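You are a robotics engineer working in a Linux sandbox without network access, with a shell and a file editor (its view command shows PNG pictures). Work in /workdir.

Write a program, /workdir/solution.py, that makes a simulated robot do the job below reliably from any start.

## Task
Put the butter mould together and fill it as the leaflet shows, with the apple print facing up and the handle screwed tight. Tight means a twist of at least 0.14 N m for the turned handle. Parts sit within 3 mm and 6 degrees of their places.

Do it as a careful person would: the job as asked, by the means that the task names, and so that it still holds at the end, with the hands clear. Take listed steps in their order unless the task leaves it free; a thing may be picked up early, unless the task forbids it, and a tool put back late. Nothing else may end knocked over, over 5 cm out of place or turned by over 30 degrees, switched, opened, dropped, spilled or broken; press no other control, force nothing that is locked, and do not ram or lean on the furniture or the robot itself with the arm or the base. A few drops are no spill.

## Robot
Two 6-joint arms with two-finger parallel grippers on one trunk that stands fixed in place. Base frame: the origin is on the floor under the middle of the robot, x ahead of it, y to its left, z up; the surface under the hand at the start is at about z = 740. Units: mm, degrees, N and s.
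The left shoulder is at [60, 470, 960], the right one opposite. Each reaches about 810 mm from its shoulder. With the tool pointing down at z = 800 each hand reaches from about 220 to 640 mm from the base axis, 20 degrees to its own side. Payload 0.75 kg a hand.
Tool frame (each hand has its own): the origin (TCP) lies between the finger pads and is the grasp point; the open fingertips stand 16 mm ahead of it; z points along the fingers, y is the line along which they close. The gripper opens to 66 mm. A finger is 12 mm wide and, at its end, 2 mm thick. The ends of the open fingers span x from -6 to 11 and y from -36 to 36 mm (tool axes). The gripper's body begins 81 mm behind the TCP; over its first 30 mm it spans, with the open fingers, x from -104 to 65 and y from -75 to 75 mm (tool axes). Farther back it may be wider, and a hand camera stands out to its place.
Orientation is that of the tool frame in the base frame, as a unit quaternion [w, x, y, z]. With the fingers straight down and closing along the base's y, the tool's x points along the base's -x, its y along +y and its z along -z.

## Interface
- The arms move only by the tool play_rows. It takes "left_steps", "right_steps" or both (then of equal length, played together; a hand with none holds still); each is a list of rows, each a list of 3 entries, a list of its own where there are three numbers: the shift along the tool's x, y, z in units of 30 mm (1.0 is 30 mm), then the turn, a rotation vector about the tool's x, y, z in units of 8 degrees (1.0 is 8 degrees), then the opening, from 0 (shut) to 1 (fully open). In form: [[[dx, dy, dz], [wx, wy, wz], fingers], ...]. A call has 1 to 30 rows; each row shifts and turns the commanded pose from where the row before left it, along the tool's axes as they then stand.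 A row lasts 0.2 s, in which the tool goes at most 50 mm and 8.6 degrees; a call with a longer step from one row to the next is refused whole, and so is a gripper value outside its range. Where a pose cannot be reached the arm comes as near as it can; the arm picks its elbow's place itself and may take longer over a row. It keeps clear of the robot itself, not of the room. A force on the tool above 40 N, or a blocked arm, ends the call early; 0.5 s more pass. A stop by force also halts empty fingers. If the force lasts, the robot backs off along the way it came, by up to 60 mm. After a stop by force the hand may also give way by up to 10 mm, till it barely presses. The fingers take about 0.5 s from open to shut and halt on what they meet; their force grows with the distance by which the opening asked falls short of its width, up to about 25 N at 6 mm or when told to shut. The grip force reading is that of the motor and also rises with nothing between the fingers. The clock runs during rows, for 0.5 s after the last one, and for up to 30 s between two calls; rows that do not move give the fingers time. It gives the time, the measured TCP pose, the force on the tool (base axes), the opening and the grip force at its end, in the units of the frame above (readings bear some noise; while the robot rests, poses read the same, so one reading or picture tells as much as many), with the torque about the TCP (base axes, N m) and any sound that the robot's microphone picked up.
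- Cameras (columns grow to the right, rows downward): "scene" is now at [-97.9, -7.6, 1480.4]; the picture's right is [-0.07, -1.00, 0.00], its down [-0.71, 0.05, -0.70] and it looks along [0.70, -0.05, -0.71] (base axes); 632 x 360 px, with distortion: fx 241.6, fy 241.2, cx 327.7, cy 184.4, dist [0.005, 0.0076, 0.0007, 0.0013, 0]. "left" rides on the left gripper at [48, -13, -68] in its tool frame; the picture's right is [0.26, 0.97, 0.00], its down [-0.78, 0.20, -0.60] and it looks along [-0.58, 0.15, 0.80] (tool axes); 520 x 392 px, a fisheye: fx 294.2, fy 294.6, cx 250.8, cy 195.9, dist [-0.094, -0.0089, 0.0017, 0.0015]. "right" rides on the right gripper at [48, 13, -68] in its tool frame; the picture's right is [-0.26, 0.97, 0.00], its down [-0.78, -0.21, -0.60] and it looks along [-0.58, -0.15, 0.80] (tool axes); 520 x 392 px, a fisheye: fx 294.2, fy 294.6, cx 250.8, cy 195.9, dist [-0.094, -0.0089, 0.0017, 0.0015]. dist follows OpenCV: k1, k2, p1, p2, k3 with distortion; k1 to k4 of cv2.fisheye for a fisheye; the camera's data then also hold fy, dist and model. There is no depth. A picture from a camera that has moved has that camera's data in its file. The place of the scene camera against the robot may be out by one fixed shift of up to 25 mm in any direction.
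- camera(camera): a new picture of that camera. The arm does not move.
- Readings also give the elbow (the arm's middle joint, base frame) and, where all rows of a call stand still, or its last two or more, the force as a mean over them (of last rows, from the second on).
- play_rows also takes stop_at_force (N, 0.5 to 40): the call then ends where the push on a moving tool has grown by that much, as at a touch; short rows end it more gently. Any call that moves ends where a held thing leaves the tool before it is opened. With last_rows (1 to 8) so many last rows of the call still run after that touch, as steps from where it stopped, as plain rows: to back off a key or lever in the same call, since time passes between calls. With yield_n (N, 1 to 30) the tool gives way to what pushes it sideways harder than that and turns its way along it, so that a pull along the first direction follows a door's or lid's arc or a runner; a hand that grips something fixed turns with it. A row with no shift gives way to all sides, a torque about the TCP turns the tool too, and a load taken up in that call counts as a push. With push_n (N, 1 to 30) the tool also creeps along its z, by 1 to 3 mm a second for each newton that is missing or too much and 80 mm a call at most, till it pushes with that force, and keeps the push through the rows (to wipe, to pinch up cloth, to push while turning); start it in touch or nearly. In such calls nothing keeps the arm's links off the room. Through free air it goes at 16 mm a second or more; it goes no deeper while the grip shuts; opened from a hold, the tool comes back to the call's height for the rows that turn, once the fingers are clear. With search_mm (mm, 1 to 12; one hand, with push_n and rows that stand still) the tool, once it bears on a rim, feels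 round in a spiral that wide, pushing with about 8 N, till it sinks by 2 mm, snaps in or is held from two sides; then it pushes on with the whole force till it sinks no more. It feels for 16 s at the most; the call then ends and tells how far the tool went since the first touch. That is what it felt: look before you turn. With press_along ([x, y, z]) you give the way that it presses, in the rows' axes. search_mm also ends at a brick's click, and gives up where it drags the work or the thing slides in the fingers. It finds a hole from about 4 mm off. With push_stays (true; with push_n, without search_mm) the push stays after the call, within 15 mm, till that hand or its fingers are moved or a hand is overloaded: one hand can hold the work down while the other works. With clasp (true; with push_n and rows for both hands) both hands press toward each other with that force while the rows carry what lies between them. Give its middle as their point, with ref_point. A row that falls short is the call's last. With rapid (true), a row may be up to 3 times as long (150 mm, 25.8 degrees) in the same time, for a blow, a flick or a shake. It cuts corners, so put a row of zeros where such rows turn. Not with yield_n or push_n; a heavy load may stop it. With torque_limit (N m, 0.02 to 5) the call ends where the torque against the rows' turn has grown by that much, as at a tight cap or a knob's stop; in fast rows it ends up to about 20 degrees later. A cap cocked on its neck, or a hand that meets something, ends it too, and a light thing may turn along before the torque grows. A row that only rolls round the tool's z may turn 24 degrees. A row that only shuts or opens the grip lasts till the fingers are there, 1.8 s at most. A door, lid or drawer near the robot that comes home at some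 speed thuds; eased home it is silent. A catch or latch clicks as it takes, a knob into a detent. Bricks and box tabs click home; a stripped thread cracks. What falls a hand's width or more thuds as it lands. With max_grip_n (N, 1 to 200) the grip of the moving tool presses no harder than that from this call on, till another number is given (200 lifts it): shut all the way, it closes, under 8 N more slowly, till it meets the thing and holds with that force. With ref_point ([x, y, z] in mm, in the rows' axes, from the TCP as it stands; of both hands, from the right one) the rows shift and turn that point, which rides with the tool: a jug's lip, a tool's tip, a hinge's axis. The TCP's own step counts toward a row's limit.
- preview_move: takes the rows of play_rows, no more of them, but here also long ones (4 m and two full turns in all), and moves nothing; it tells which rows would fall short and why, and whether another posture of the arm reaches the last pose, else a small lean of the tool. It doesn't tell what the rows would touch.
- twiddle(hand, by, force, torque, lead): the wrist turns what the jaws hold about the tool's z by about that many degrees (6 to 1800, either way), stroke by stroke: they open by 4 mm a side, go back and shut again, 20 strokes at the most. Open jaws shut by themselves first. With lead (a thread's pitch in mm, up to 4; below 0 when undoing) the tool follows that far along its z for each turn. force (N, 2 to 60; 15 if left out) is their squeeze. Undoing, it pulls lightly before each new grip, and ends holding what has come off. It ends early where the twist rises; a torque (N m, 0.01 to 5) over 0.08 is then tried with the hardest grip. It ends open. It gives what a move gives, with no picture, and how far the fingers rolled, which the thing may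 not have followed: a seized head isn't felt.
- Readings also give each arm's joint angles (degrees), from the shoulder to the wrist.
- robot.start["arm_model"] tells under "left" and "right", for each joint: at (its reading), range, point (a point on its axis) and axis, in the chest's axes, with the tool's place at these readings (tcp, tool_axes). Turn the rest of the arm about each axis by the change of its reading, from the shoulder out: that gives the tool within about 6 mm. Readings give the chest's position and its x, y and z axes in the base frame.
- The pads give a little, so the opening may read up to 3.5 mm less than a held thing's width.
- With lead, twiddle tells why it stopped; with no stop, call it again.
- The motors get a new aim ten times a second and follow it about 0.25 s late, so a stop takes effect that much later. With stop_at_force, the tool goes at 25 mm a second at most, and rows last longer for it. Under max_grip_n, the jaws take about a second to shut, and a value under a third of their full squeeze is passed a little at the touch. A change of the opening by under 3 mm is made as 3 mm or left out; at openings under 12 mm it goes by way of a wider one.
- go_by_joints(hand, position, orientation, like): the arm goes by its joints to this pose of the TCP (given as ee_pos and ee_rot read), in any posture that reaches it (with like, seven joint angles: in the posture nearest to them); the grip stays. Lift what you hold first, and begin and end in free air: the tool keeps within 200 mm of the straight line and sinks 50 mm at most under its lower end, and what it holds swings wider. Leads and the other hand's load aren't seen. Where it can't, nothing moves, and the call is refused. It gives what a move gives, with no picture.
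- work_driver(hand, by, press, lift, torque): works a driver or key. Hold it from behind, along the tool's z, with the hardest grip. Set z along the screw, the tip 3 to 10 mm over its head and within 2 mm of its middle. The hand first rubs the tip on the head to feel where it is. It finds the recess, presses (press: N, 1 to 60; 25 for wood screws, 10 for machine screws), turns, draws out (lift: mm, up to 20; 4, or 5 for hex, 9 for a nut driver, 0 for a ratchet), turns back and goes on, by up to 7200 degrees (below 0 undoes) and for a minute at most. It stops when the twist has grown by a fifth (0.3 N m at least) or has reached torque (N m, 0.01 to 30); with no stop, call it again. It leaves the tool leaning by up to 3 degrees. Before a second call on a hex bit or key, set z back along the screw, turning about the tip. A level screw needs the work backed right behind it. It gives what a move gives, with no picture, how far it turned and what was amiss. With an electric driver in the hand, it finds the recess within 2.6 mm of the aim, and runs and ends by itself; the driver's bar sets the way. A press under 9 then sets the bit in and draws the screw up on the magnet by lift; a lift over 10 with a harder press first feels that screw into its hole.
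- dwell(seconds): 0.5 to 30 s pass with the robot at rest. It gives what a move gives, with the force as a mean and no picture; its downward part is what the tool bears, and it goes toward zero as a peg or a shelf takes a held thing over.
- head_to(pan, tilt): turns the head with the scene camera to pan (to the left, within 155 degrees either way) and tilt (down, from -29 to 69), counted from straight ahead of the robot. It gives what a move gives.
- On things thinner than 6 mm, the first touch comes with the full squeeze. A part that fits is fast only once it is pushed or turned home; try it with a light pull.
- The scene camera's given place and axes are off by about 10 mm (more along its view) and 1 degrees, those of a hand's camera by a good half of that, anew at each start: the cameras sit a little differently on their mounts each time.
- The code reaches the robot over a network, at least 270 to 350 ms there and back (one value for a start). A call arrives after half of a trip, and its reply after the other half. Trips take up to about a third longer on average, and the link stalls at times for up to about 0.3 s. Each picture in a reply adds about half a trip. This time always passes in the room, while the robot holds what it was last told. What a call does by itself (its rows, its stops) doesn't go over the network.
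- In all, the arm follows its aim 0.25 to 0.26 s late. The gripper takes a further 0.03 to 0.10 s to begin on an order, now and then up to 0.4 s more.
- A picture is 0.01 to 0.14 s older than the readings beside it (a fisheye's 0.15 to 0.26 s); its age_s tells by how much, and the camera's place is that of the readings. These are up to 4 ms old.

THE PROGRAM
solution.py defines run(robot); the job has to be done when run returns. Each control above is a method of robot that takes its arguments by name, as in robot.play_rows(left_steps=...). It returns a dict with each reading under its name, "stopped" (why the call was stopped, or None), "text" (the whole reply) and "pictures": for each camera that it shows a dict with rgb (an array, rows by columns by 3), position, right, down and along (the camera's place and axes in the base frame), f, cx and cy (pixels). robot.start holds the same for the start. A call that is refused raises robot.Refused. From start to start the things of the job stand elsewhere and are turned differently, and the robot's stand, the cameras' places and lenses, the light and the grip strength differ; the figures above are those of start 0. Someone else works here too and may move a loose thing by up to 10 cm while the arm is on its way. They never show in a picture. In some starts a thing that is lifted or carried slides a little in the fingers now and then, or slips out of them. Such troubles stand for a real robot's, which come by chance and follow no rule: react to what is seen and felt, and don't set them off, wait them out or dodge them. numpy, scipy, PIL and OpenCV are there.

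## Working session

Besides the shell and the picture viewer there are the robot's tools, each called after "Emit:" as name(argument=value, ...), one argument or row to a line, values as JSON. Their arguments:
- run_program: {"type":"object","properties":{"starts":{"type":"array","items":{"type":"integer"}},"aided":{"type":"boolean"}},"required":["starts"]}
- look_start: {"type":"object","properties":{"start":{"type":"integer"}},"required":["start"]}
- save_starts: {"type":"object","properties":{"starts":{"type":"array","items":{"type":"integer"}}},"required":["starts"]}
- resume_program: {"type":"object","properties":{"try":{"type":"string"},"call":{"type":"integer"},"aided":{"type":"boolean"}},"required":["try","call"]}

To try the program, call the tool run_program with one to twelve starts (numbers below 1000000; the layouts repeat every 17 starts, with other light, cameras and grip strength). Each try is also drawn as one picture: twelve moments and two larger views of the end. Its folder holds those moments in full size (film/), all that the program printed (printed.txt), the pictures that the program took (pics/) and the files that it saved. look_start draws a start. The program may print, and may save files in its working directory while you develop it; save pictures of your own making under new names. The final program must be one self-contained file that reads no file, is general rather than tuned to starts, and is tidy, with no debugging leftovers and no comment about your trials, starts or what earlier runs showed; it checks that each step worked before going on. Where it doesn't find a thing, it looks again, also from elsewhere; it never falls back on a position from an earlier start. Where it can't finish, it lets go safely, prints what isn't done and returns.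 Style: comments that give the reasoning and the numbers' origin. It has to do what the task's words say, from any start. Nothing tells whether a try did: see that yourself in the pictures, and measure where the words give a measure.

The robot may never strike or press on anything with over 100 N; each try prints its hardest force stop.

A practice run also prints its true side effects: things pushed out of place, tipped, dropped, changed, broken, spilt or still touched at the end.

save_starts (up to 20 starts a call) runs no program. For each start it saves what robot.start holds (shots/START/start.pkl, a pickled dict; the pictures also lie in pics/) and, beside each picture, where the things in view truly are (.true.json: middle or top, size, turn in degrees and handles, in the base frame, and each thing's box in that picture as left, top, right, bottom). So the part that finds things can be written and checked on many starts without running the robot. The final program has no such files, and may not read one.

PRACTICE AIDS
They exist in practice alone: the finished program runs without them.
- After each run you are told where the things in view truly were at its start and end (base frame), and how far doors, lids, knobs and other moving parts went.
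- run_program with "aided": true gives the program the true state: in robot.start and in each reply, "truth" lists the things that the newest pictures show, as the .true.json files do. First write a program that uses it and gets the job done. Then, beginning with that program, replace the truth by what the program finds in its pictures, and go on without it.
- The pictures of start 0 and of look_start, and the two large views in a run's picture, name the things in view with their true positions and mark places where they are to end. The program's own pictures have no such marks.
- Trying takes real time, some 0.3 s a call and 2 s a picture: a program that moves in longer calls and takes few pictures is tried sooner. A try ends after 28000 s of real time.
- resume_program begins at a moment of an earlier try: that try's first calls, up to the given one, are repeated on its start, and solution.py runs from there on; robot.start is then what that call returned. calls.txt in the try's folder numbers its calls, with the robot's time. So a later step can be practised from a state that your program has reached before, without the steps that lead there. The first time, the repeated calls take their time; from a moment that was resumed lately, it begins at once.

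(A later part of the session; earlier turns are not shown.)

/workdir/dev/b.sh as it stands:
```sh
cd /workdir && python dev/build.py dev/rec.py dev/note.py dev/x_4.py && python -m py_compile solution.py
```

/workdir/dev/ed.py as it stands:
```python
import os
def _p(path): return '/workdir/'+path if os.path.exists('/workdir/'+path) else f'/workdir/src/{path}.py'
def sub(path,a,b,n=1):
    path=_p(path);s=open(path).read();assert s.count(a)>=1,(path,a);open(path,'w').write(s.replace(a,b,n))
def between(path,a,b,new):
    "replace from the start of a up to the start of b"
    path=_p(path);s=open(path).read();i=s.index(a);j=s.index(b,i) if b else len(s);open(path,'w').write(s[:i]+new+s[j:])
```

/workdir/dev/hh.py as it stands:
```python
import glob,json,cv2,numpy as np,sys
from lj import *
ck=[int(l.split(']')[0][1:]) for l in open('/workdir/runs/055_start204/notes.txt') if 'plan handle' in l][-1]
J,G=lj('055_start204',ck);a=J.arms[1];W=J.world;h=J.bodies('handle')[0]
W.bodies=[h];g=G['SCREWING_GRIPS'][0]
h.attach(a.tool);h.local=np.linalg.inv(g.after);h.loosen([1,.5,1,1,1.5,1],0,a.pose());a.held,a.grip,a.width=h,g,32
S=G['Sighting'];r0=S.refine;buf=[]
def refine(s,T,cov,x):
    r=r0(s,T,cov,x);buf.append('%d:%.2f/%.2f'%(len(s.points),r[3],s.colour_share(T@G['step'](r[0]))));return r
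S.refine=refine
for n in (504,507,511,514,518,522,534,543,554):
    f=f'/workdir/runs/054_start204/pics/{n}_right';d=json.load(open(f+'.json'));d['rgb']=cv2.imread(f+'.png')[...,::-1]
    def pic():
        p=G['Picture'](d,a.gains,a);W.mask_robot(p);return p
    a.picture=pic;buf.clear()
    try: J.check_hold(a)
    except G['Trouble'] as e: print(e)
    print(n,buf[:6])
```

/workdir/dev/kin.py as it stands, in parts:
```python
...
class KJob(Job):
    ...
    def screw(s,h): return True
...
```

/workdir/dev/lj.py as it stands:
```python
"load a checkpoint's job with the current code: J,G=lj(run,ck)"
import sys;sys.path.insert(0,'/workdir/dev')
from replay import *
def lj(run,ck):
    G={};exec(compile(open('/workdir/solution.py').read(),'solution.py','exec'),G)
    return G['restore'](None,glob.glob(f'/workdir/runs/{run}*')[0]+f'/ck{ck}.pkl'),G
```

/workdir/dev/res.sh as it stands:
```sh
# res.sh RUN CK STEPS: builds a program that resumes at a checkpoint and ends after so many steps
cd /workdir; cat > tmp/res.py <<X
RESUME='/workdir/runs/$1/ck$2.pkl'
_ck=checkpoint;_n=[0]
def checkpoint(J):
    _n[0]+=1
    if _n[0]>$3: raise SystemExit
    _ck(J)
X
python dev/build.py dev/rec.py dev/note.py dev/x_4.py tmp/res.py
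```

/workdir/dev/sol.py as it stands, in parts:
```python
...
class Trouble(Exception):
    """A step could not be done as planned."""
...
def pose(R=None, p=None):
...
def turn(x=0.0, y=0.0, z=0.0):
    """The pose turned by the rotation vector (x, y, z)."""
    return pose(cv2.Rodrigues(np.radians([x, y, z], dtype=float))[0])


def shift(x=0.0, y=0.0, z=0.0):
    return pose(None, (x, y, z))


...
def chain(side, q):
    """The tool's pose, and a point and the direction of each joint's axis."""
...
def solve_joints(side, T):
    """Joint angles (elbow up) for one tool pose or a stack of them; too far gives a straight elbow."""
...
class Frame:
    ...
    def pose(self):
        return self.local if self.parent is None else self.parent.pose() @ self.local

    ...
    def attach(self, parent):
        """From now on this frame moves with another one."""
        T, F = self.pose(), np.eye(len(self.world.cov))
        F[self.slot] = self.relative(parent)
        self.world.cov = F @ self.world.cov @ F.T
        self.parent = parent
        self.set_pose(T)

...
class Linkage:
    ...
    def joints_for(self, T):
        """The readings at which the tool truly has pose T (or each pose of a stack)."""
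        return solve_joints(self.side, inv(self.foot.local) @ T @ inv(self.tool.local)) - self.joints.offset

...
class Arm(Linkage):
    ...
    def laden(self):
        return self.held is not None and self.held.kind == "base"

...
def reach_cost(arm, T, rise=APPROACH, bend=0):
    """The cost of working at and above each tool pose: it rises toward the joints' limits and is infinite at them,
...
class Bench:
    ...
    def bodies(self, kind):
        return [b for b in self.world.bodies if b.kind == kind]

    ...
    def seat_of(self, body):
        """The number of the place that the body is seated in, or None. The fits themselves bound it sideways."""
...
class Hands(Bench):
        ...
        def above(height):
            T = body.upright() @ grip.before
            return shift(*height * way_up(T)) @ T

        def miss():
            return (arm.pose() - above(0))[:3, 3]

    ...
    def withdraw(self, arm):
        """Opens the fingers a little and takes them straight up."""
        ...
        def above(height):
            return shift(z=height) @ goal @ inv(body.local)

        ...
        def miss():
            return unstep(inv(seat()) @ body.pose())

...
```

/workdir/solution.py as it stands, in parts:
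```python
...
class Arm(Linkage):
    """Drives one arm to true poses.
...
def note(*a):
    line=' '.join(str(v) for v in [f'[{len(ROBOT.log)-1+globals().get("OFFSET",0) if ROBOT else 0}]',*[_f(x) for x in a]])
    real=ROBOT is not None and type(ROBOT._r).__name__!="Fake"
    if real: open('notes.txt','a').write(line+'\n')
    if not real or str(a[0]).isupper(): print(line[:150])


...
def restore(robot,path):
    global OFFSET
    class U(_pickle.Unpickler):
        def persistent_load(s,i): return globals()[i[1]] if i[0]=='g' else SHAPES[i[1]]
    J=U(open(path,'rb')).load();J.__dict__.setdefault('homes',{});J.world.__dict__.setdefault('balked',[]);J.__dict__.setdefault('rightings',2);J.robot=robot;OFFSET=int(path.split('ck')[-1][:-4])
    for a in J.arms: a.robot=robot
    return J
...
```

View /workdir/tmp/a.png

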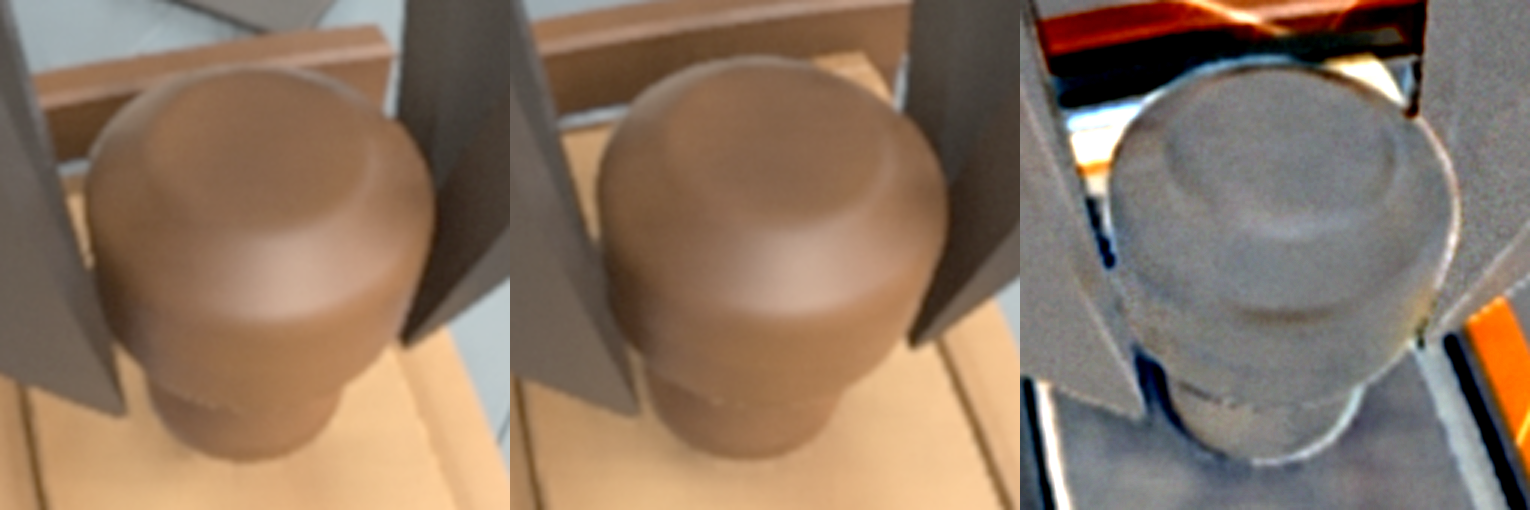

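```bash
cd /workdir/dev; python - <<'E'
from ed import sub
sub('h_job','''            sigma = [0.7, 0.1, 0.7, 0.2, 0.9, 0.2] if slid is None else [2.5, 0.1, 6, 0.2, 4, 0.2]
''','''            tip = 2.5 if arm.held.kind == "handle" else 0.2  # the pads keep a board square, but not a round knob
            sigma = [0.7, 0.1, 0.7, 0.2, 0.9, 0.2] if slid is None else [2.5, 0.1, 6, tip, 4, tip]
''')
sub('h_job','''            if miss()[2] < drop + 3.8 and (np.abs(miss()[:2]) < 5).all():
''','''            # A handle that is half way down its screw has taken hold of it, and must not be lifted again.
            if miss()[2] < drop + (6 if body.kind == "handle" else 3.8) and (np.abs(miss()[:2]) < 5).all():
''')
sub('i_steps','''        body = arm.held
        if body and arm.width''','''        body = arm.held
        if body and body.kind == "handle":
            body.attach(self.base)
            if self.seat_of(body) is not None:  # once on its screw, it would take the pressing board with it
                return self.withdraw(arm)
            body.attach(arm.tool)
        if body and arm.width''')
sub('i_steps','''            self.strokes += 1
            if self.strokes > 8:
                raise Trouble("the handle does not get tight")
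            self.tight = self.screw(self.bodies("handle")[0])
''','''            if self.strokes == 8:
                raise Trouble("the handle does not get tight")
            self.tight = self.screw(self.bodies("handle")[0])
            self.strokes += 1
''')
sub('h_job','''        self.world.balked.append(above(0)[:3, 3])
''','''        self.world.balked.append(above(0)[:3, 3])
        arm.balks += 1
''')
sub('h_job','''            return reach_cost(arm, T @ turn(z=150)) + abs(arm.joints_for(T)[5] + 150) / 10 + 0.5 * arm.parked
''','''            unwound = abs(arm.joints_for(T)[5] + 150) / 10
            return reach_cost(arm, T @ turn(z=150)) + unwound + 0.5 * arm.parked + arm.balks
''')
sub('f_arm','''        self.parked, self.held, self.grip = False, None, None
''','''        self.parked, self.held, self.grip = False, None, None
        self.balks = 0  # how often its fingers did not get down to a part
''')
sub('f_arm','''    def settle(self, T''','''    def track_wander(self):
        """The hand's resting place slowly wanders from the sum of the rows, by several millimetres in all. At full
        stretch that would use up the elbow's bias, so a share of the bias goes into the reckoned command."""
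        q = solve_joints(self.side, self.command)
        wrist, unbiased = (chain(self.side, angles)[1][3] for angles in (q, q - self.bias))
        self.command = shift(*0.12 * (unbiased - wrist)) @ self.command
        self.bias = self.bias + solve_joints(self.side, self.command) - q

    def settle(self, T''')
sub('f_arm','''        for _ in range(tries):
            lack, self.lessons''','''        for _ in range(tries):
            if not self.laden():
                self.track_wander()
            lack, self.lessons''')
sub('f_arm','''"""After a push the robot's command is not known; a stop at the lightest touch sets it to the measured pose."""''',
'''"""After a push it is not known how deep the command lies; a stop at the lightest touch sets that anew."""''')
E
sh b.sh; cd ..; grep -n "seated handle\|stroke\|plan end" runs/047_start147/notes.txt | cut -c1-100; cat dev/kin.py | head -50
```

```text
123:[196] plan end 2.59 right [0.0 7.0 66.6 110.4 -110.4 29.6] -15
149:[240] plan end 0.66 right [-0.0 -4.8 59.1 -113.4 -113.4 -25.1] 0
383:[547] seated handle 0.92 [0.1 -0.6 1.2 0.3 -0.1 0.1] [0, 0]
389:[558] stroke right -149.28 False [-0.0 0.8 -0.1 -0.0 -0.8 -179.8]
395:[576] stroke right -149.91 False [-0.1 0.6 -1.2 0.4 -1.0 -179.5]
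401:[592] stroke right -149.87 False [-0.1 0.0 -2.4 0.5 -0.3 -179.2]
408:[611] stroke right -149.88 True [0.0 -0.1 -2.9 -0.0 0.5 -178.9]
"offline kinematic rehearsal of the plans on the true layouts (no pictures, ideal arms)"
from dbg import *
import sol
class KRobot:
    def __init__(s):
        s.T={k:hand_pose(330,y,1030) for k,y in(('left',150),('right',-235))};s.w={'left':66,'right':66};s.rows=0;s.start={**s.reply(),'pictures':{k:{'rgb':np.full((9,9,3),99)} for k in s.T}}
    def reply(s):
        r={'stopped':None}
        for k,T in s.T.items():
            q=solve_joints(k,T);q=q-Arm.friction(Arm,q[None])[1][0];M=chain(k,q)[0];x,y,z,w=Rotation.from_matrix(M[:3,:3]).as_quat()
            r.update({k+'_ee_pos':M[:3,3],k+'_ee_rot':[w,x,y,z],k+'_gripper_width':s.w[k],k+'_force':[0,0,0],k+'_gripper_force':0})
        return r
    def play_rows(s,**kw):
        for k in s.T:
            for d,w,o in kw.get(k+'_steps',[]):
                s.T[k]=s.T[k]@step(np.r_[np.array(d)*30,np.array(w)*8]);s.w[k]=max(o*66,s.hold);s.rows+=1
        return s.reply()
    hold=0
class KJob(Job):
    def confirm(s,*a): pass
    def check_hold(s,arm): return {}
    def check_mould(s,arm): return {}
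    def reach_for(s,arm,body,grip):
        s.robot.hold=0;Job.reach_for(s,arm,body,grip);s.robot.hold=grip.width
    def screw(s,h): return True
    def inspect(s): return True
    def fit(s,arm,number):
        seat=lambda:s.base.pose()@s.seats(body.kind)[number]
        body=arm.held;f=FITS[body.kind];s.lower_into(arm,seat);body.attach(s.base);body.set_pose(seat());s.withdraw(arm)
def mk(s):
    J=KJob(KRobot());W=J.world;T=truths(s)
    for t in T:
        if 'rack' not in t['name']: Body(W,KIND[t['name']],None,truepose(t),np.zeros(6))
    for kind,(name,slots) in RACK_SLOTS.items():
        a,b=J.bodies(kind);U=a.pose()@inv(slots[0])
        if np.linalg.norm((U@slots[1]-b.pose())[:3,3])>10: U=a.pose()@turn(z=180)@inv(slots[0])
        r=Body(W,name,None,U,np.zeros(6));a.attach(r);b.attach(r)
    W.free=(GRID[...,0]>212)&(GRID[...,0]<790)&(abs(GRID[...,1])<600)
    W.relief=np.minimum(1.7*CELL*cv2.distanceTransform(((GRID[...,0]>680)&(abs(GRID[...,1]+50)<215)).astype(np.uint8),cv2.DIST_L2,3),200)
    return J
if __name__=='__main__':
    verbose='v' in sys.argv
    def note(*a):
        if a[0]=='site' and a[1] or a[0]=='nearer' and a[3]<1.3*a[2] or a[0]=='plan' and 2<a[2]<99 or verbose and a[0] in('site','nearer','plan'): print('  ',*[sol._f(x) for x in a])
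    sol.note=note
    for s in [int(a) for a in sys.argv[1:] if a!='v'] or range(17):
        J=mk(s);t0=time.time();print('layout',s)
        try:
            for n in range(25):
                if not J.advance(): break
```

```bash
cd /workdir; sed -i "s/    for a in J.arms: a.robot=robot$/    for a in J.arms: a.robot=robot;a.__dict__.setdefault('balks',0)/" dev/x_4.py; sh dev/b.sh; cd dev; python hh.py | grep hold; cd ..; sh dev/res.sh 047_start147 547 9; cat >> solution.py <<'E'
_tw=Arm.track_wander;_ck2=checkpoint
def checkpoint(J):
    a=J.arms[1];a.balks=0
    if _n[0]==0: a.command=shift(-3.5,-5.5,0)@a.command
    Arm.track_wander=_tw if _n[0] else lambda s:None
    note("BIAS",a.bias);_ck2(J)
E
```

```text
[0] hold 0.87 [0.1 0.2 0.5 0.4 0.9 -0.0]
[0] hold 0.83 [-0.0 0.2 0.5 0.4 1.0 0.0]
[0] hold 0.78 [-0.2 0.2 0.9 0.5 1.0 0.0]
[0] hold 0.82 [-0.3 0.1 1.2 0.5 1.1 0.0]
[0] hold 0.77 [0.0 0.1 1.8 3.3 0.9 -0.1]
[0] hold 0.79 [0.1 0.1 1.5 3.3 1.1 -0.0]
[0] hold 0.82 [-0.1 0.1 4.0 2.2 0.4 -0.1]
[0] hold 0.77 [-0.5 0.3 5.8 0.1 1.4 1.1]
[0] hold 0.82 [0.2 0.2 6.2 -1.0 4.6 0.1]
```

Emit:
resume_program(
  try="047_start147",
  call=547,
)

```text
start 147: the program ran to its end; ended at 2217 s after 108 calls; force stops 0; side effects: none; picture: runs/058_start147/film.png
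truly, at the start (base frame, mm): mould base middle [449.0, 53.0, 756.0], turned -178.0 degrees; apple print board middle [451.0, 317.0, 746.0], turned 7.0 degrees; grooved side middle [564.0, 354.0, 786.0], turned -105.0 degrees; end board middle [568.0, -199.0, 781.0], turned 3.0 degrees; mould clamp middle [664.0, -327.0, 759.0], turned 95.0 degrees; grooved side middle [618.0, 340.0, 786.0], turned 75.0 degrees; end board middle [619.0, -197.0, 781.0], turned 3.0 degrees; mould clamp middle [566.0, -398.0, 759.0], turned -49.0 degrees; butter block middle [318.0, -191.0, 762.0], turned -145.0 degrees; pressing board middle [461.0, 496.0, 755.0], turned 108.0 degrees; turned handle middle [449.0, -62.0, 757.0], turned 72.0 degrees; butter slate middle [445.0, -170.0, 743.0], turned -90.0 degrees; short rack middle [593.0, -198.0, 750.0], turned -87.0 degrees
truly, at the end (base frame, mm): mould base middle [307.0, 8.0, 756.0], turned 91.0 degrees; apple print board middle [307.0, 8.0, 770.0], turned -89.0 degrees; grooved side middle [343.0, 9.0, 792.0], turned 90.0 degrees; end board middle [308.0, 66.0, 797.0], turned -89.0 degrees; mould clamp middle [308.0, -64.0, 824.0], turned -89.0 degrees; grooved side middle [272.0, 9.0, 792.0], turned -90.0 degrees; end board middle [309.0, -48.0, 797.0], turned -89.0 degrees; mould clamp middle [307.0, 83.0, 824.0], turned -89.0 degrees; butter block middle [310.0, 6.0, 798.0], turned -89.0 degrees; pressing board middle [308.0, 10.0, 835.0], turned -92.0 degrees; turned handle middle [308.0, 10.0, 857.0], turned 94.0 degrees
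[547] BIAS [-0.1 -0.8 2.5 1.0 -1.6 -0.3]
[564] TROUBLE the fingers do not get down to the handle
Mishap: the fingers do not get down to the handle. Looking again.
[573] BIAS [-0.4 -2.5 2.8 1.0 -2.3 0.0]
[598] BIAS [0.1 -0.4 1.9 0.9 -1.4 -0.2]
[613] BIAS [0.1 -0.4 1.4 0.9 -0.9 -0.4]
[628] BIAS [-0.0 -0.4 0.8 0.9 -0.5 -0.2]
[648] BIAS [-0.1 0.2 0.1 0.6 -0.1 -0.4]
The mould is put together and filled, and its handle is tight.
```

```bash
cd /workdir; ls; ls dev src; grep -n "bend" src/*.py
```

```text
__pycache__
ck60.pkl
ck80.pkl
dev
pics
runs
shots
solution.py
src
start0
tmp
dev:
b.sh
ba.py
ba2.py
bi.py
build.py
cal1.py
cal2.py
cl.py
cl2.py
cmp.py
crops.py
dbg.py
dr.py
ed.py
es.py
f1.py
fc.py
fd.py
final.py
fing.py
fr1.py
fz.py
fz2.py
fz3.py
hb.py
hc.py
hh.py
hr.py
hs.py
hx.py
jl.py
k1.py
k2.py
kin.py
kin0.py
lay.py
lj.py
lk.py
ln.py
ls.py
mem.py
mk.py
mk2.py
models0.py
mont.py
ms.py
n.sh
nc.py
note.py
ov.py
p1.py
p2.py
pm.py
pp.py
raw.py
rec.py
rect.py
replay.py
res.sh
rk.py
rp.py
same.py
show.py
sl.py
slips.py
snd.py
sol.py
st1.py
st2.py
st3.py
sv.py
t1.py
t2.py
t3.py
t4.py
t5.py
t6.py
t7.py
t8.py
t9.py
tf.py
tr.py
vis0.py
x_1.py
x_2.py
x_3.py
x_4.py
x_5.py
x_6.py
x_7.py
x_8.py
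x_9.py
x_anch.py
x_band.py
x_band2.py
x_survey.py
x_truth.py
xlib.py

src:
a_geometry.py
b_shapes.py
c_vision.py
d_world.py
e_find.py
f_arm.py
g_plan.py
h_job.py
i_steps.py
src/a_geometry.py:119:    bend = np.arccos(np.clip(((w * w).sum(-1) - UPPER_ARM ** 2 - FOREARM ** 2) / (2 * UPPER_ARM * FOREARM), -1, 1))
src/a_geometry.py:121:            - np.arctan2(FOREARM * np.sin(bend), UPPER_ARM + FOREARM * np.cos(bend)))
src/a_geometry.py:124:    x, z = np.cos(lean + bend) * x - np.sin(lean + bend) * z, np.cos(lean + bend) * z + np.sin(lean + bend) * x
src/a_geometry.py:126:    return np.degrees(np.stack([waist, lean, bend, *wrist], -1)) + [0, -ELBOW_KINK, ELBOW_KINK, 0, 0, 0]
src/g_plan.py:56:    bend is the elbow's angle under which the part's weight begins to read as an overload; slack is the
src/g_plan.py:60:    def __init__(self, before, after, width, cost, depth=14, skew=0, bend=0, slack=16):
src/g_plan.py:62:        self.depth, self.skew, self.bend, self.slack = depth, skew, bend, slack
src/g_plan.py:70:            roll=0, bend=0, centre=(0, 0), stance=np.eye(4)):
src/g_plan.py:82:        grips.append(Grip(place @ turn(z=skew) @ turn(x=roll) @ G, place @ G, width, price, depth, skew, bend))
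src/g_plan.py:144:        grips.append(Grip(G, G, size[axis], 0.5, 8, bend=45 * (kind == "butter")))
src/g_plan.py:152:    "base": pinches(23.5, 7.5, 0, 58, (0, -20, 20), bend=70),
src/g_plan.py:160:    "butter": pinches(44, 18, 0, 54, (0, -12, 12), bend=45) + pinches(44, 13, 0, 54, (0, -22, 22, -32, 32), cost=2.0),
src/g_plan.py:189:def reach_cost(arm, T, rise=APPROACH, bend=0):
src/g_plan.py:194:    strain = np.maximum(max(bend, 40) - np.minimum(q, above)[..., 2], 0)
src/g_plan.py:225:    start, goals, bend = body.upright(), np.reshape(goals, (-1, 4, 4)), grips[0].bend
src/g_plan.py:229:        here = cost + reach_cost(arm, start @ before, APPROACH, bend)
src/g_plan.py:232:            row[able] = here[able] + reach_cost(arm, goal @ after[able], rise, bend) + price
src/g_plan.py:258:        there = cost + reach_cost(arm, goals[:, None] @ after, rise, grips[0].bend).min(0)
src/g_plan.py:260:            best = np.minimum(best, there[i] + reach_cost(arm, starts @ before[i], APPROACH, grips[0].bend))
src/i_steps.py:208:            spots, cost = self.spots(body, lambda poses: reach_cost(arm, poses @ grip, APPROACH, arm.grip.bend))
```

```bash
cd /workdir; sed -n 148,275p src/g_plan.py; cat dev/kin.py; cat dev/b.sh
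```

```text
SCREWING_GRIPS = [Grip(G, G, 33.4, 0.0) for way in range(0, 360, 15) for G in [shift(z=29.5) @ turn(z=way) @ DOWN]]
# Grips that carry a part. The base is taken by the ridge between its slots. Sides and clamps are
# taken off their middle, so that the camera has a groove or an end in view and can tell if they slide.
GRIPS = {
    "base": pinches(23.5, 7.5, 0, 58, (0, -20, 20), bend=70),
    "print": pinches(12, 9.5, 0, 57, (0, -20, 20, -35, 35))
    + [g for roll in (-4, 4) for g in pinches(12, 8.5, 0, 57, (0, -20, 20, -35, 35), cost=1.5, roll=roll)],
    "side": pinches(76, 28, 0, 12, (-24, -36, -14), (0, -12, 12)),
    "end": pinches(66, 22, 90, 10, (0, -10)) + pinches(66, 14, 90, 10, (0, -10), (0, -15, 15), 0.5),
    # Met askew in so shallow a grip, a clamp can tip over; it is better brought nearer first.
    "clamp": pinches(37, 10.5, 90, 10, (-16, -31))
    + pinches(37, 10.5, 90, 10, (-16, -31), (-15, 15, -30, 30, -45, 45), 3.5),
    "butter": pinches(44, 18, 0, 54, (0, -12, 12), bend=45) + pinches(44, 13, 0, 54, (0, -22, 22, -32, 32), cost=2.0),
    "press": pinches(16, 11.5, 0, 56.5, (0, -20, 20)) + pinches_round([0], 30, 11, 7.5, 1.5),
    "handle": knob_grips(np.arange(40, 141, 2.5)) + pinches_lying((42, 0), (0, 0), 0.5),
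}
TURNING_GRIPS = {kind: knob_grips([45, 47.5, 50, 52.5]) if kind == "handle" else turning_grips(kind) for kind in GRIPS}
TURNING_GRIPS["side"] += horn_grips()
TURNING_GRIPS["press"] += pinches_tilted()
TURNING_GRIPS["clamp"] += pinches_flat(90, 18.2, (27.3, 0))
# Grips that only have to take a part to another place on the table; there a clamp can be held deep.
MOVING_GRIPS = {
    **GRIPS,
    "clamp": [g for depth in (22, 18, 14)
              for g in pinches(37, depth, 90, 10, (-16, -31, 0, 16), (0, -15, 15, -30, 30, -45, 45), (22 - depth) / 8)],
}
# Holds that are good enough for sliding a thing along the table. The print board can be hooked by a hole.
SLIDING_GRIPS = {
    **GRIPS,
    "base": pinches(23.5, 7.5, 0, 58, (0, -20, 20, -60, 60, -78, 78)) + pinches_round([-39, 39], 33, 7, 7.5, 2.5),
    "print": GRIPS["print"] + pinches_round([-39, 39], 12.8, 0, 0, 1.3),
    "end": GRIPS["end"] + pinches(66, 14, 90, 10, (0, -10), (-25, 25), 0.5),
    "clamp": MOVING_GRIPS["clamp"] + pinches_flat(90, 18.2, (27.3, -25), (27.3, 0), (27.3, 25))
    + pinches_flat(0, 9.6, (7, -47.4), (7, 47.4)),
    "press": GRIPS["press"] + pinches_tilted(),
    "handle": GRIPS["handle"] + pinches_lying((36.9, 16.7), (22.4, 16.7), 1.0)
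    + pinches_lying((36.9, 16.7), (0, 12.8), 1.5),
}
APPROACH = 45.0  # a grip or a seat is come to from this far above


def reach_cost(arm, T, rise=APPROACH, bend=0):
    """The cost of working at and above each tool pose: it rises toward the joints' limits and is infinite at them,
    or where the hand would meet the table. With the elbow under 40 degrees, less than 15 mm of reach is to spare."""
    q, above = arm.joints_for(T), arm.joints_for(shift(z=max(rise, APPROACH)) @ T)
    room = np.minimum(joint_room(q), joint_room(above))
    strain = np.maximum(max(bend, 40) - np.minimum(q, above)[..., 2], 0)
    lowest = (T[..., 2, :3] @ PALM.T).min(-1) + T[..., 2, 3]
    cost = 2 * (1 - np.minimum(room, 1)) ** 2 + (strain / 7) ** 1.5
    return np.where((room > 0.08) & (lowest > TABLE + 5), cost, np.inf)


@contextlib.contextmanager
def supposing(body, T):
    """Plan as though the body, and all that rides on it, stood at T."""
    local = body.local
    body.set_pose(T)
    yield
    body.local = local


def way_up(tool):
    """The direction in which the fingers leave a part: upward, but along the pads, should the part lie tilted."""
    return unit([0, 0, 1] - tool[2, 1] * tool[:3, 1])


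def crowding(world, tool, opening, ignore=()):
    """The cost of the hand's being near things at a tool pose and on the way down to it, or where it was balked."""
    P, need = hand_points(opening)
    P = apply(tool, P)
    room = (clearance(world, np.array([P, P + way_up(tool) * APPROACH / 2]), ignore) - need).min(0)
    balked = sum(norm(tool[:3, 3] - place) < 15 for place in world.balked)
    return np.inf if room.min() < 0 else 0.7 * ramp(room[need > 3].min(), 8, 0) + 2 * balked


def best_transfer(world, body, grips, goals, goal_cost=0.0, rise=APPROACH, sliding=False):
    """The cheapest (cost, arm, grip, goal's number) that takes the body from where it is to one of the goals."""
    start, goals, bend = body.upright(), np.reshape(goals, (-1, 4, 4)), grips[0].bend
    before, after, cost = (np.array([getattr(g, name) for g in grips]) for name in ("before", "after", "cost"))
    costs = np.full((2, len(goals), len(grips)), np.inf, np.float32)
    for arm, table in zip(world.arms, costs):
        here = cost + reach_cost(arm, start @ before, APPROACH, bend)
        able = np.isfinite(here)
        for row, goal, price in zip(table, goals, np.broadcast_to(goal_cost, len(goals))):
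            row[able] = here[able] + reach_cost(arm, goal @ after[able], rise, bend) + price
    # Crowding takes long to work out, so it is added to the cheapest transfers only.
    best, crowd, tries, able = (np.inf, None, None, None), {}, 1500, np.isfinite(costs)
    for a, k, i in np.argwhere(able)[np.argsort(costs[able])]:
        if costs[a, k, i] >= best[0] or not tries:
            break
        if i not in crowd:
            crowd[i] = crowding(world, start @ before[i], grips[i].gape(body))
        if costs[a, k, i] + crowd[i] < best[0]:
            tries -= 1
            with supposing(body, goals[k]):
                there = crowding(world, goals[k] @ after[i], grips[i].width and grips[i].width + 5)
            total, arm = costs[a, k, i] + crowd[i] + there, world.arms[a]
            if total < best[0] and sliding:  # a slide goes straight, so the wrist cannot unwind on the way
                way = between(start @ before[i], goals[k] @ after[i], 10)
                total = total if joint_room(arm.joints_for(way)).min() > 0 else np.inf
            if total < best[0]:
                best = total, arm, grips[i], k
    return best


def onward_cost(arms, grips, starts, goals, rise=APPROACH):
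    """For each of the starts, the cost of the best transfer to one of the goals, by reach alone."""
    before, after, cost = (np.array([getattr(g, name) for g in grips]) for name in ("before", "after", "cost"))
    best = np.full(len(starts), np.inf)
    for arm in arms:
        there = cost + reach_cost(arm, goals[:, None] @ after, rise, grips[0].bend).min(0)
        for i in np.argsort(there)[:min(np.isfinite(there).sum(), 150)]:
            best = np.minimum(best, there[i] + reach_cost(arm, starts @ before[i], APPROACH, grips[0].bend))
    return best


def within_reach(arm, T, back):
    """The joints for pose T, drawn back toward the shoulder by so much (to no nearer than 420 mm), and
    as much more as it takes."""
    inward = (SHOULDER[arm.side] - T[:3, 3]) * [1, 1, 0]
    back = np.clip(norm(inward) - 420, 0, back)
    q = arm.joints_for(np.array([shift(*unit(inward) * d) @ T for d in np.arange(back, back + 200, 8)]))
    return q[np.argmax(joint_room(q) > 0.05)]


def route(arm, goal):
    """Joint corners of the lowest way to the goal's joints on which the hand and its load keep clear."""
    def room(points):
"offline kinematic rehearsal of the plans on the true layouts (no pictures, ideal arms)"
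from dbg import *
import sol
class KRobot:
    def __init__(s):
        s.T={k:hand_pose(330,y,1030) for k,y in(('left',150),('right',-235))};s.w={'left':66,'right':66};s.rows=0;s.start={**s.reply(),'pictures':{k:{'rgb':np.full((9,9,3),99)} for k in s.T}}
    def reply(s):
        r={'stopped':None}
        for k,T in s.T.items():
            q=solve_joints(k,T);q=q-Arm.friction(Arm,q[None])[1][0];M=chain(k,q)[0];x,y,z,w=Rotation.from_matrix(M[:3,:3]).as_quat()
            r.update({k+'_ee_pos':M[:3,3],k+'_ee_rot':[w,x,y,z],k+'_gripper_width':s.w[k],k+'_force':[0,0,0],k+'_gripper_force':0})
        return r
    def play_rows(s,**kw):
        for k in s.T:
            for d,w,o in kw.get(k+'_steps',[]):
                s.T[k]=s.T[k]@step(np.r_[np.array(d)*30,np.array(w)*8]);s.w[k]=max(o*66,s.hold);s.rows+=1
        return s.reply()
    hold=0
class KJob(Job):
    def confirm(s,*a): pass
    def check_hold(s,arm): return {}
    def check_mould(s,arm): return {}
    def reach_for(s,arm,body,grip):
        s.robot.hold=0;Job.reach_for(s,arm,body,grip);s.robot.hold=grip.width
    def screw(s,h): return True
    def inspect(s): return True
    def fit(s,arm,number):
        seat=lambda:s.base.pose()@s.seats(body.kind)[number]
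        body=arm.held;f=FITS[body.kind];s.lower_into(arm,seat);body.attach(s.base);body.set_pose(seat());s.withdraw(arm)
def mk(s):
    J=KJob(KRobot());W=J.world;T=truths(s)
    for t in T:
        if 'rack' not in t['name']: Body(W,KIND[t['name']],None,truepose(t),np.zeros(6))
    for kind,(name,slots) in RACK_SLOTS.items():
        a,b=J.bodies(kind);U=a.pose()@inv(slots[0])
        if np.linalg.norm((U@slots[1]-b.pose())[:3,3])>10: U=a.pose()@turn(z=180)@inv(slots[0])
        r=Body(W,name,None,U,np.zeros(6));a.attach(r);b.attach(r)
    W.free=(GRID[...,0]>212)&(GRID[...,0]<790)&(abs(GRID[...,1])<600)
    W.relief=np.minimum(1.7*CELL*cv2.distanceTransform(((GRID[...,0]>680)&(abs(GRID[...,1]+50)<215)).astype(np.uint8),cv2.DIST_L2,3),200)
    return J
if __name__=='__main__':
    verbose='v' in sys.argv
    def note(*a):
        if a[0]=='site' and a[1] or a[0]=='nearer' and a[3]<1.3*a[2] or a[0]=='plan' and 2<a[2]<99 or verbose and a[0] in('site','nearer','plan'): print('  ',*[sol._f(x) for x in a])
    sol.note=note
    for s in [int(a) for a in sys.argv[1:] if a!='v'] or range(17):
        J=mk(s);t0=time.time();print('layout',s)
        try:
            for n in range(25):
                if not J.advance(): break
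            print('   done' if n<24 else '   LOOP',n,'acts',J.robot.rows,'rows',round(time.time()-t0),'s')
        except Trouble as e: print('   TROUBLE',e)
cd /workdir && python dev/build.py dev/rec.py dev/note.py dev/x_4.py && python -m py_compile solution.py
```

```bash
cd /workdir; sh dev/b.sh; cd dev; time python kin.py 2>&1 | tail -40
```

```text
layout 12
   site 205 [340.0 0.0 0.0] 1.63 ['butter']
   nearer butter inf 4.55 carry right [55.4 153.6 0.0 0.0 0.0 157.0] 0
   site 205 [340.0 0.0 0.0] 1.63 []
   plan end 4.77 right [-0.0 -11.7 68.8 -97.5 97.5 45.5] -15
   nearer end 4.77 4.33 slide right [-10.1 -27.3 0.0 0.0 0.0 -24.0] 0
   plan clamp 7.72 left [-0.0 -19.2 44.2 -104.1 104.1 37.9] -45
   nearer clamp 7.72 6.18 carry left [-101.6 -73.9 0.0 -0.0 -0.0 -109.0] -45
   nearer handle inf 1.34 carry right [-17.0 18.0 26.5 119.3 15.7 119.3] 0
   done 16 acts 3505 rows 8 s
layout 13
   site 19 [300.0 -40.0 90.0] 1.54 ['print', 'butter']
   nearer print inf 4.35 carry left [-2.7 -99.1 0.0 0.0 0.0 175.0] 0
   site 19 [300.0 -40.0 90.0] 1.54 ['butter']
   nearer butter inf 4.72 carry right [185.8 77.2 0.0 0.0 0.0 -10.0] 0
   site 19 [300.0 -40.0 90.0] 1.54 []
   plan end 5.71 right [-0.0 -1.8 69.3 -100.8 100.8 41.8] -15
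   nearer end 5.71 1.44 slide right [-37.5 6.5 0.0 0.0 0.0 -24.0] 0
   nearer handle inf 4.26 carry right [-0.3 74.3 7.9 -132.0 -0.0 -0.0] 0
   nearer handle inf 1.06 carry right [-16.7 0.0 21.1 127.3 0.0 127.3] 0
   done 17 acts 3529 rows 8 s
layout 14
   site 213 [340.0 0.0 120.0] 1.6 []
   nearer handle inf 1.1 carry right [-17.0 1.7 11.3 58.9 75.3 58.9] 0
   done 13 acts 2922 rows 7 s
layout 15
   site 19 [300.0 -40.0 90.0] 1.54 ['butter']
   nearer butter inf 4.71 carry right [21.6 211.1 0.0 0.0 0.0 -8.0] 0
   site 19 [300.0 -40.0 90.0] 1.54 []
   nearer print inf 7.49 slide left [-79.7 -7.0 0.0 0.0 0.0 -20.0] 0
   nearer handle inf 1.67 carry right [-17.0 -68.9 78.9 122.0 10.7 122.0] 0
   done 15 acts 3341 rows 9 s
layout 16
   site 19 [300.0 -40.0 90.0] 1.54 []
   plan print 5.7 right [-38.3 0.0 21.5 0.0 145.0 0.0] 0
   nearer print 5.7 6.1 slide left [24.9 117.4 0.0 0.0 0.0 40.0] 0
   plan clamp 6.67 right [0.0 18.6 44.5 107.3 107.3 -33.8] -30
   nearer clamp 6.67 5.43 carry right [91.4 183.8 0.0 -0.0 -0.0 -146.0] -30
   nearer handle inf 1.08 carry right [-17.0 10.9 10.3 125.8 3.3 125.8] 0
   done 15 acts 3237 rows 7 s
real	2m32.425s
user	3m13.001s
sys	0m2.032s
```

```bash
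cd /workdir/dev; python kin.py v > ../tmp/kin70.txt 2>&1; sed -i 's/(0, -20, 20), bend=70)/(0, -20, 20), bend=76)/' ../src/g_plan.py; sh b.sh; python kin.py v > ../tmp/kin76.txt 2>&1; for f in 70 76; do echo == $f; grep -E "layout|base|TROUBLE|LOOP|done" ../tmp/kin$f.txt | cut -c1-100; done
```

```text
== 70
layout 0
   nearer base inf 4.31 slide right [-28.7 74.7 0.0 0.0 0.0 -20.0] 0
   done 17 acts 3513 rows 11 s
layout 1
   done 15 acts 3244 rows 8 s
layout 2
   nearer base 10.52 4.04 slide left [39.1 -113.5 0.0 0.0 0.0 -20.0] 0
   done 16 acts 3444 rows 11 s
layout 3
   done 15 acts 3241 rows 9 s
layout 4
   done 14 acts 3043 rows 6 s
layout 5
   done 14 acts 3068 rows 7 s
layout 6
   done 16 acts 3333 rows 8 s
layout 7
   done 15 acts 3304 rows 10 s
layout 8
   nearer base 7.47 3.18 slide left [-119.3 12.5 0.0 0.0 0.0 -20.0] 0
   done 15 acts 3270 rows 8 s
layout 9
   nearer base 4.74 3.03 slide left [-49.9 2.6 0.0 0.0 0.0 20.0] 0
   done 16 acts 3475 rows 7 s
layout 10
   nearer base 5.94 2.56 slide left [-5.6 79.8 0.0 0.0 0.0 20.0] 0
   done 18 acts 3682 rows 12 s
layout 11
   done 13 acts 2972 rows 5 s
layout 12
   done 16 acts 3505 rows 9 s
layout 13
   done 17 acts 3529 rows 11 s
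layout 14
   done 13 acts 2922 rows 7 s
layout 15
   done 15 acts 3341 rows 11 s
layout 16
   done 15 acts 3237 rows 10 s
== 76
layout 0
   nearer base inf 4.73 slide right [-28.7 74.7 0.0 0.0 0.0 -20.0] 0
   done 17 acts 3509 rows 15 s
layout 1
   done 15 acts 3244 rows 10 s
layout 2
   nearer base 13.07 4.29 slide left [39.1 -113.5 0.0 0.0 0.0 -20.0] 0
   done 16 acts 3465 rows 11 s
layout 3
   done 15 acts 3247 rows 12 s
layout 4
   done 14 acts 3033 rows 7 s
layout 5
   done 14 acts 3068 rows 8 s
layout 6
   done 16 acts 3339 rows 11 s
layout 7
   done 15 acts 3292 rows 8 s
layout 8
   nearer base 9.61 3.38 slide left [-119.3 12.5 0.0 0.0 0.0 -20.0] 0
   done 15 acts 3274 rows 9 s
layout 9
   nearer base 6.6 3.65 slide left [-49.9 2.6 0.0 0.0 0.0 20.0] 0
   done 16 acts 3475 rows 10 s
layout 10
   nearer base 8.04 2.63 slide left [52.6 107.9 0.0 0.0 0.0 -20.0] 0
   done 18 acts 3690 rows 12 s
layout 11
   done 13 acts 3012 rows 6 s
layout 12
   done 16 acts 3505 rows 8 s
layout 13
   nearer base 4.65 2.3 slide left [-119.3 -12.5 0.0 0.0 0.0 -0.0] 0
   done 18 acts 3699 rows 12 s
layout 14
   nearer base 4.11 1.62 slide left [86.3 -83.4 0.0 0.0 0.0 20.0] 0
   done 14 acts 3104 rows 10 s
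layout 15
   done 15 acts 3360 rows 14 s
layout 16
   done 15 acts 3316 rows 14 s
```

```bash
cd /workdir/dev; for f in 70 76; do echo == $f; awk '/^layout/{if(l)print l, s; l=$0} /site/{s=$0} END{print l, s}' ../tmp/kin$f.txt | cut -c1-90; done; grep -n -A12 "layout 13" ../tmp/kin70.txt | head -20;  grep -n -A12 "layout 13" ../tmp/kin76.txt | head -20; grep -n -A6 "layout 14" ../tmp/kin70.txt
```

```text
== 70
layout 0    site 19 [300.0 -40.0 90.0] 1.54 []
layout 1    site 312 [360.0 20.0 165.0] 2.74 []
layout 2    site 205 [340.0 0.0 0.0] 1.63 []
layout 3    site 0 [300.1 -40.0 90.0] 0.04 []
layout 4    site 205 [340.0 0.0 0.0] 1.63 []
layout 5    site 19 [300.0 -40.0 90.0] 1.54 []
layout 6    site 358 [380.0 -40.0 135.0] 1.74 []
layout 7    site 31 [300.0 -20.0 90.0] 1.89 []
layout 8    site 19 [300.0 -40.0 90.0] 1.56 []
layout 9    site 19 [300.0 -40.0 90.0] 1.56 []
layout 10    site 19 [300.0 -40.0 90.0] 1.54 []
layout 11    site 55 [300.0 20.0 90.0] 2.51 []
layout 12    site 205 [340.0 0.0 0.0] 1.63 []
layout 13    site 19 [300.0 -40.0 90.0] 1.54 []
layout 14    site 213 [340.0 0.0 120.0] 1.6 []
layout 15    site 0 [300.1 -40.0 -90.0] 0.04 []
layout 16    site 0 [300.1 -40.0 90.0] 0.04 []
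== 76
layout 0    site 19 [300.0 -40.0 90.0] 1.54 []
layout 1    site 312 [360.0 20.0 165.0] 2.74 []
layout 2    site 205 [340.0 0.0 0.0] 1.63 []
layout 3    site 0 [300.1 -40.0 90.0] 0.04 []
layout 4    site 205 [340.0 0.0 0.0] 1.63 []
layout 5    site 19 [300.0 -40.0 90.0] 1.54 []
layout 6    site 358 [380.0 -40.0 135.0] 1.74 []
layout 7    site 31 [300.0 -20.0 90.0] 1.89 []
layout 8    site 19 [300.0 -40.0 90.0] 1.56 []
layout 9    site 19 [300.0 -40.0 90.0] 1.56 []
layout 10    site 19 [300.0 -40.0 90.0] 1.54 []
layout 11    site 55 [300.0 20.0 90.0] 2.51 []
layout 12    site 205 [340.0 0.0 0.0] 1.63 []
layout 13    site 19 [300.0 -40.0 90.0] 1.54 []
layout 14    site 213 [340.0 0.0 120.0] 1.6 []
layout 15    site 0 [300.1 -40.0 -90.0] 0.04 []
layout 16    site 0 [300.1 -40.0 -90.0] 0.04 []
260:layout 13
261-   site 19 [300.0 -40.0 90.0] 1.54 ['print', 'butter']
262-   nearer print inf 4.35 carry left [-2.7 -99.1 0.0 0.0 0.0 175.0] 0
263-   site 19 [300.0 -40.0 90.0] 1.54 ['butter']
264-   nearer butter inf 4.72 carry right [185.8 77.2 0.0 0.0 0.0 -10.0] 0
265-   site 19 [300.0 -40.0 90.0] 1.54 []
266-   plan print 0.02 left [2.5 0.0 19.2 0.0 175.0 0.0] 0
267-   plan side 0.0 left [-20.5 0.0 64.0 0.0 180.0 0.0] 0
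268-   plan side 0.02 left [20.7 -0.0 64.7 -179.8 0.0 7.9] 0
269-   plan end 5.71 right [-0.0 -1.8 69.3 -100.8 100.8 41.8] -15
270-   nearer end 5.71 1.44 slide right [-37.5 6.5 0.0 0.0 0.0 -24.0] 0
271-   plan end 0.17 right [-0.0 -4.3 60.0 -122.0 -122.0 -10.7] 0
272-   plan end 0.0 right [0.0 3.5 60.0 -127.3 127.3 0.0] 0
260:layout 13
261-   site 19 [300.0 -40.0 90.0] 1.54 ['print', 'butter']
262-   nearer print inf 4.35 carry left [-2.7 -99.1 0.0 0.0 0.0 175.0] 0
263-   site 19 [300.0 -40.0 90.0] 1.54 ['butter']
264-   nearer butter inf 4.72 carry right [185.8 77.2 0.0 0.0 0.0 -10.0] 0
265-   site 19 [300.0 -40.0 90.0] 1.54 []
266-   nearer base 4.65 2.3 slide left [-119.3 -12.5 0.0 0.0 0.0 -0.0] 0
267-   site 19 [300.0 -40.0 90.0] 1.54 []
268-   plan print 0.02 left [2.5 0.0 19.2 0.0 175.0 0.0] 0
269-   plan side 0.0 left [-20.5 0.0 64.0 0.0 180.0 0.0] 0
270-   plan side 0.02 left [20.7 -0.0 64.7 -179.8 0.0 7.9] 0
271-   plan end 5.71 right [-0.0 -1.8 69.3 -100.8 100.8 41.8] -15
272-   nearer end 5.71 1.44 slide right [-37.5 6.5 0.0 0.0 0.0 -24.0] 0
283:layout 14
284-   site 213 [340.0 0.0 120.0] 1.6 []
285-   plan print 0.0 left [3.5 0.0 18.5 0.0 180.0 0.0] 0
286-   plan side 0.28 left [21.0 -0.0 65.7 -178.5 0.0 23.5] 0
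287-   plan side 0.01 left [-20.5 0.0 64.0 0.0 180.0 0.0] 0
288-   plan end 1.17 right [-0.0 -4.7 58.6 -110.4 -110.4 -29.6] 0
289-   plan end 0.51 right [-0.0 -4.8 59.5 -116.4 -116.4 -20.5] 0
```

```bash
cd /workdir/dev && python final.py; cd ..; python -m py_compile solution.py; wc -l solution.py; grep -n -E "note\(|pickle|open\(|truth|RESUME" solution.py; cp solution.py tmp/solution_059.py; md5sum solution.py
```

```text
unused def run
2403 lines; longest 120 over 130: 0
2402 solution.py
1c511b43d252fd426038b3984a35c214  solution.py
```

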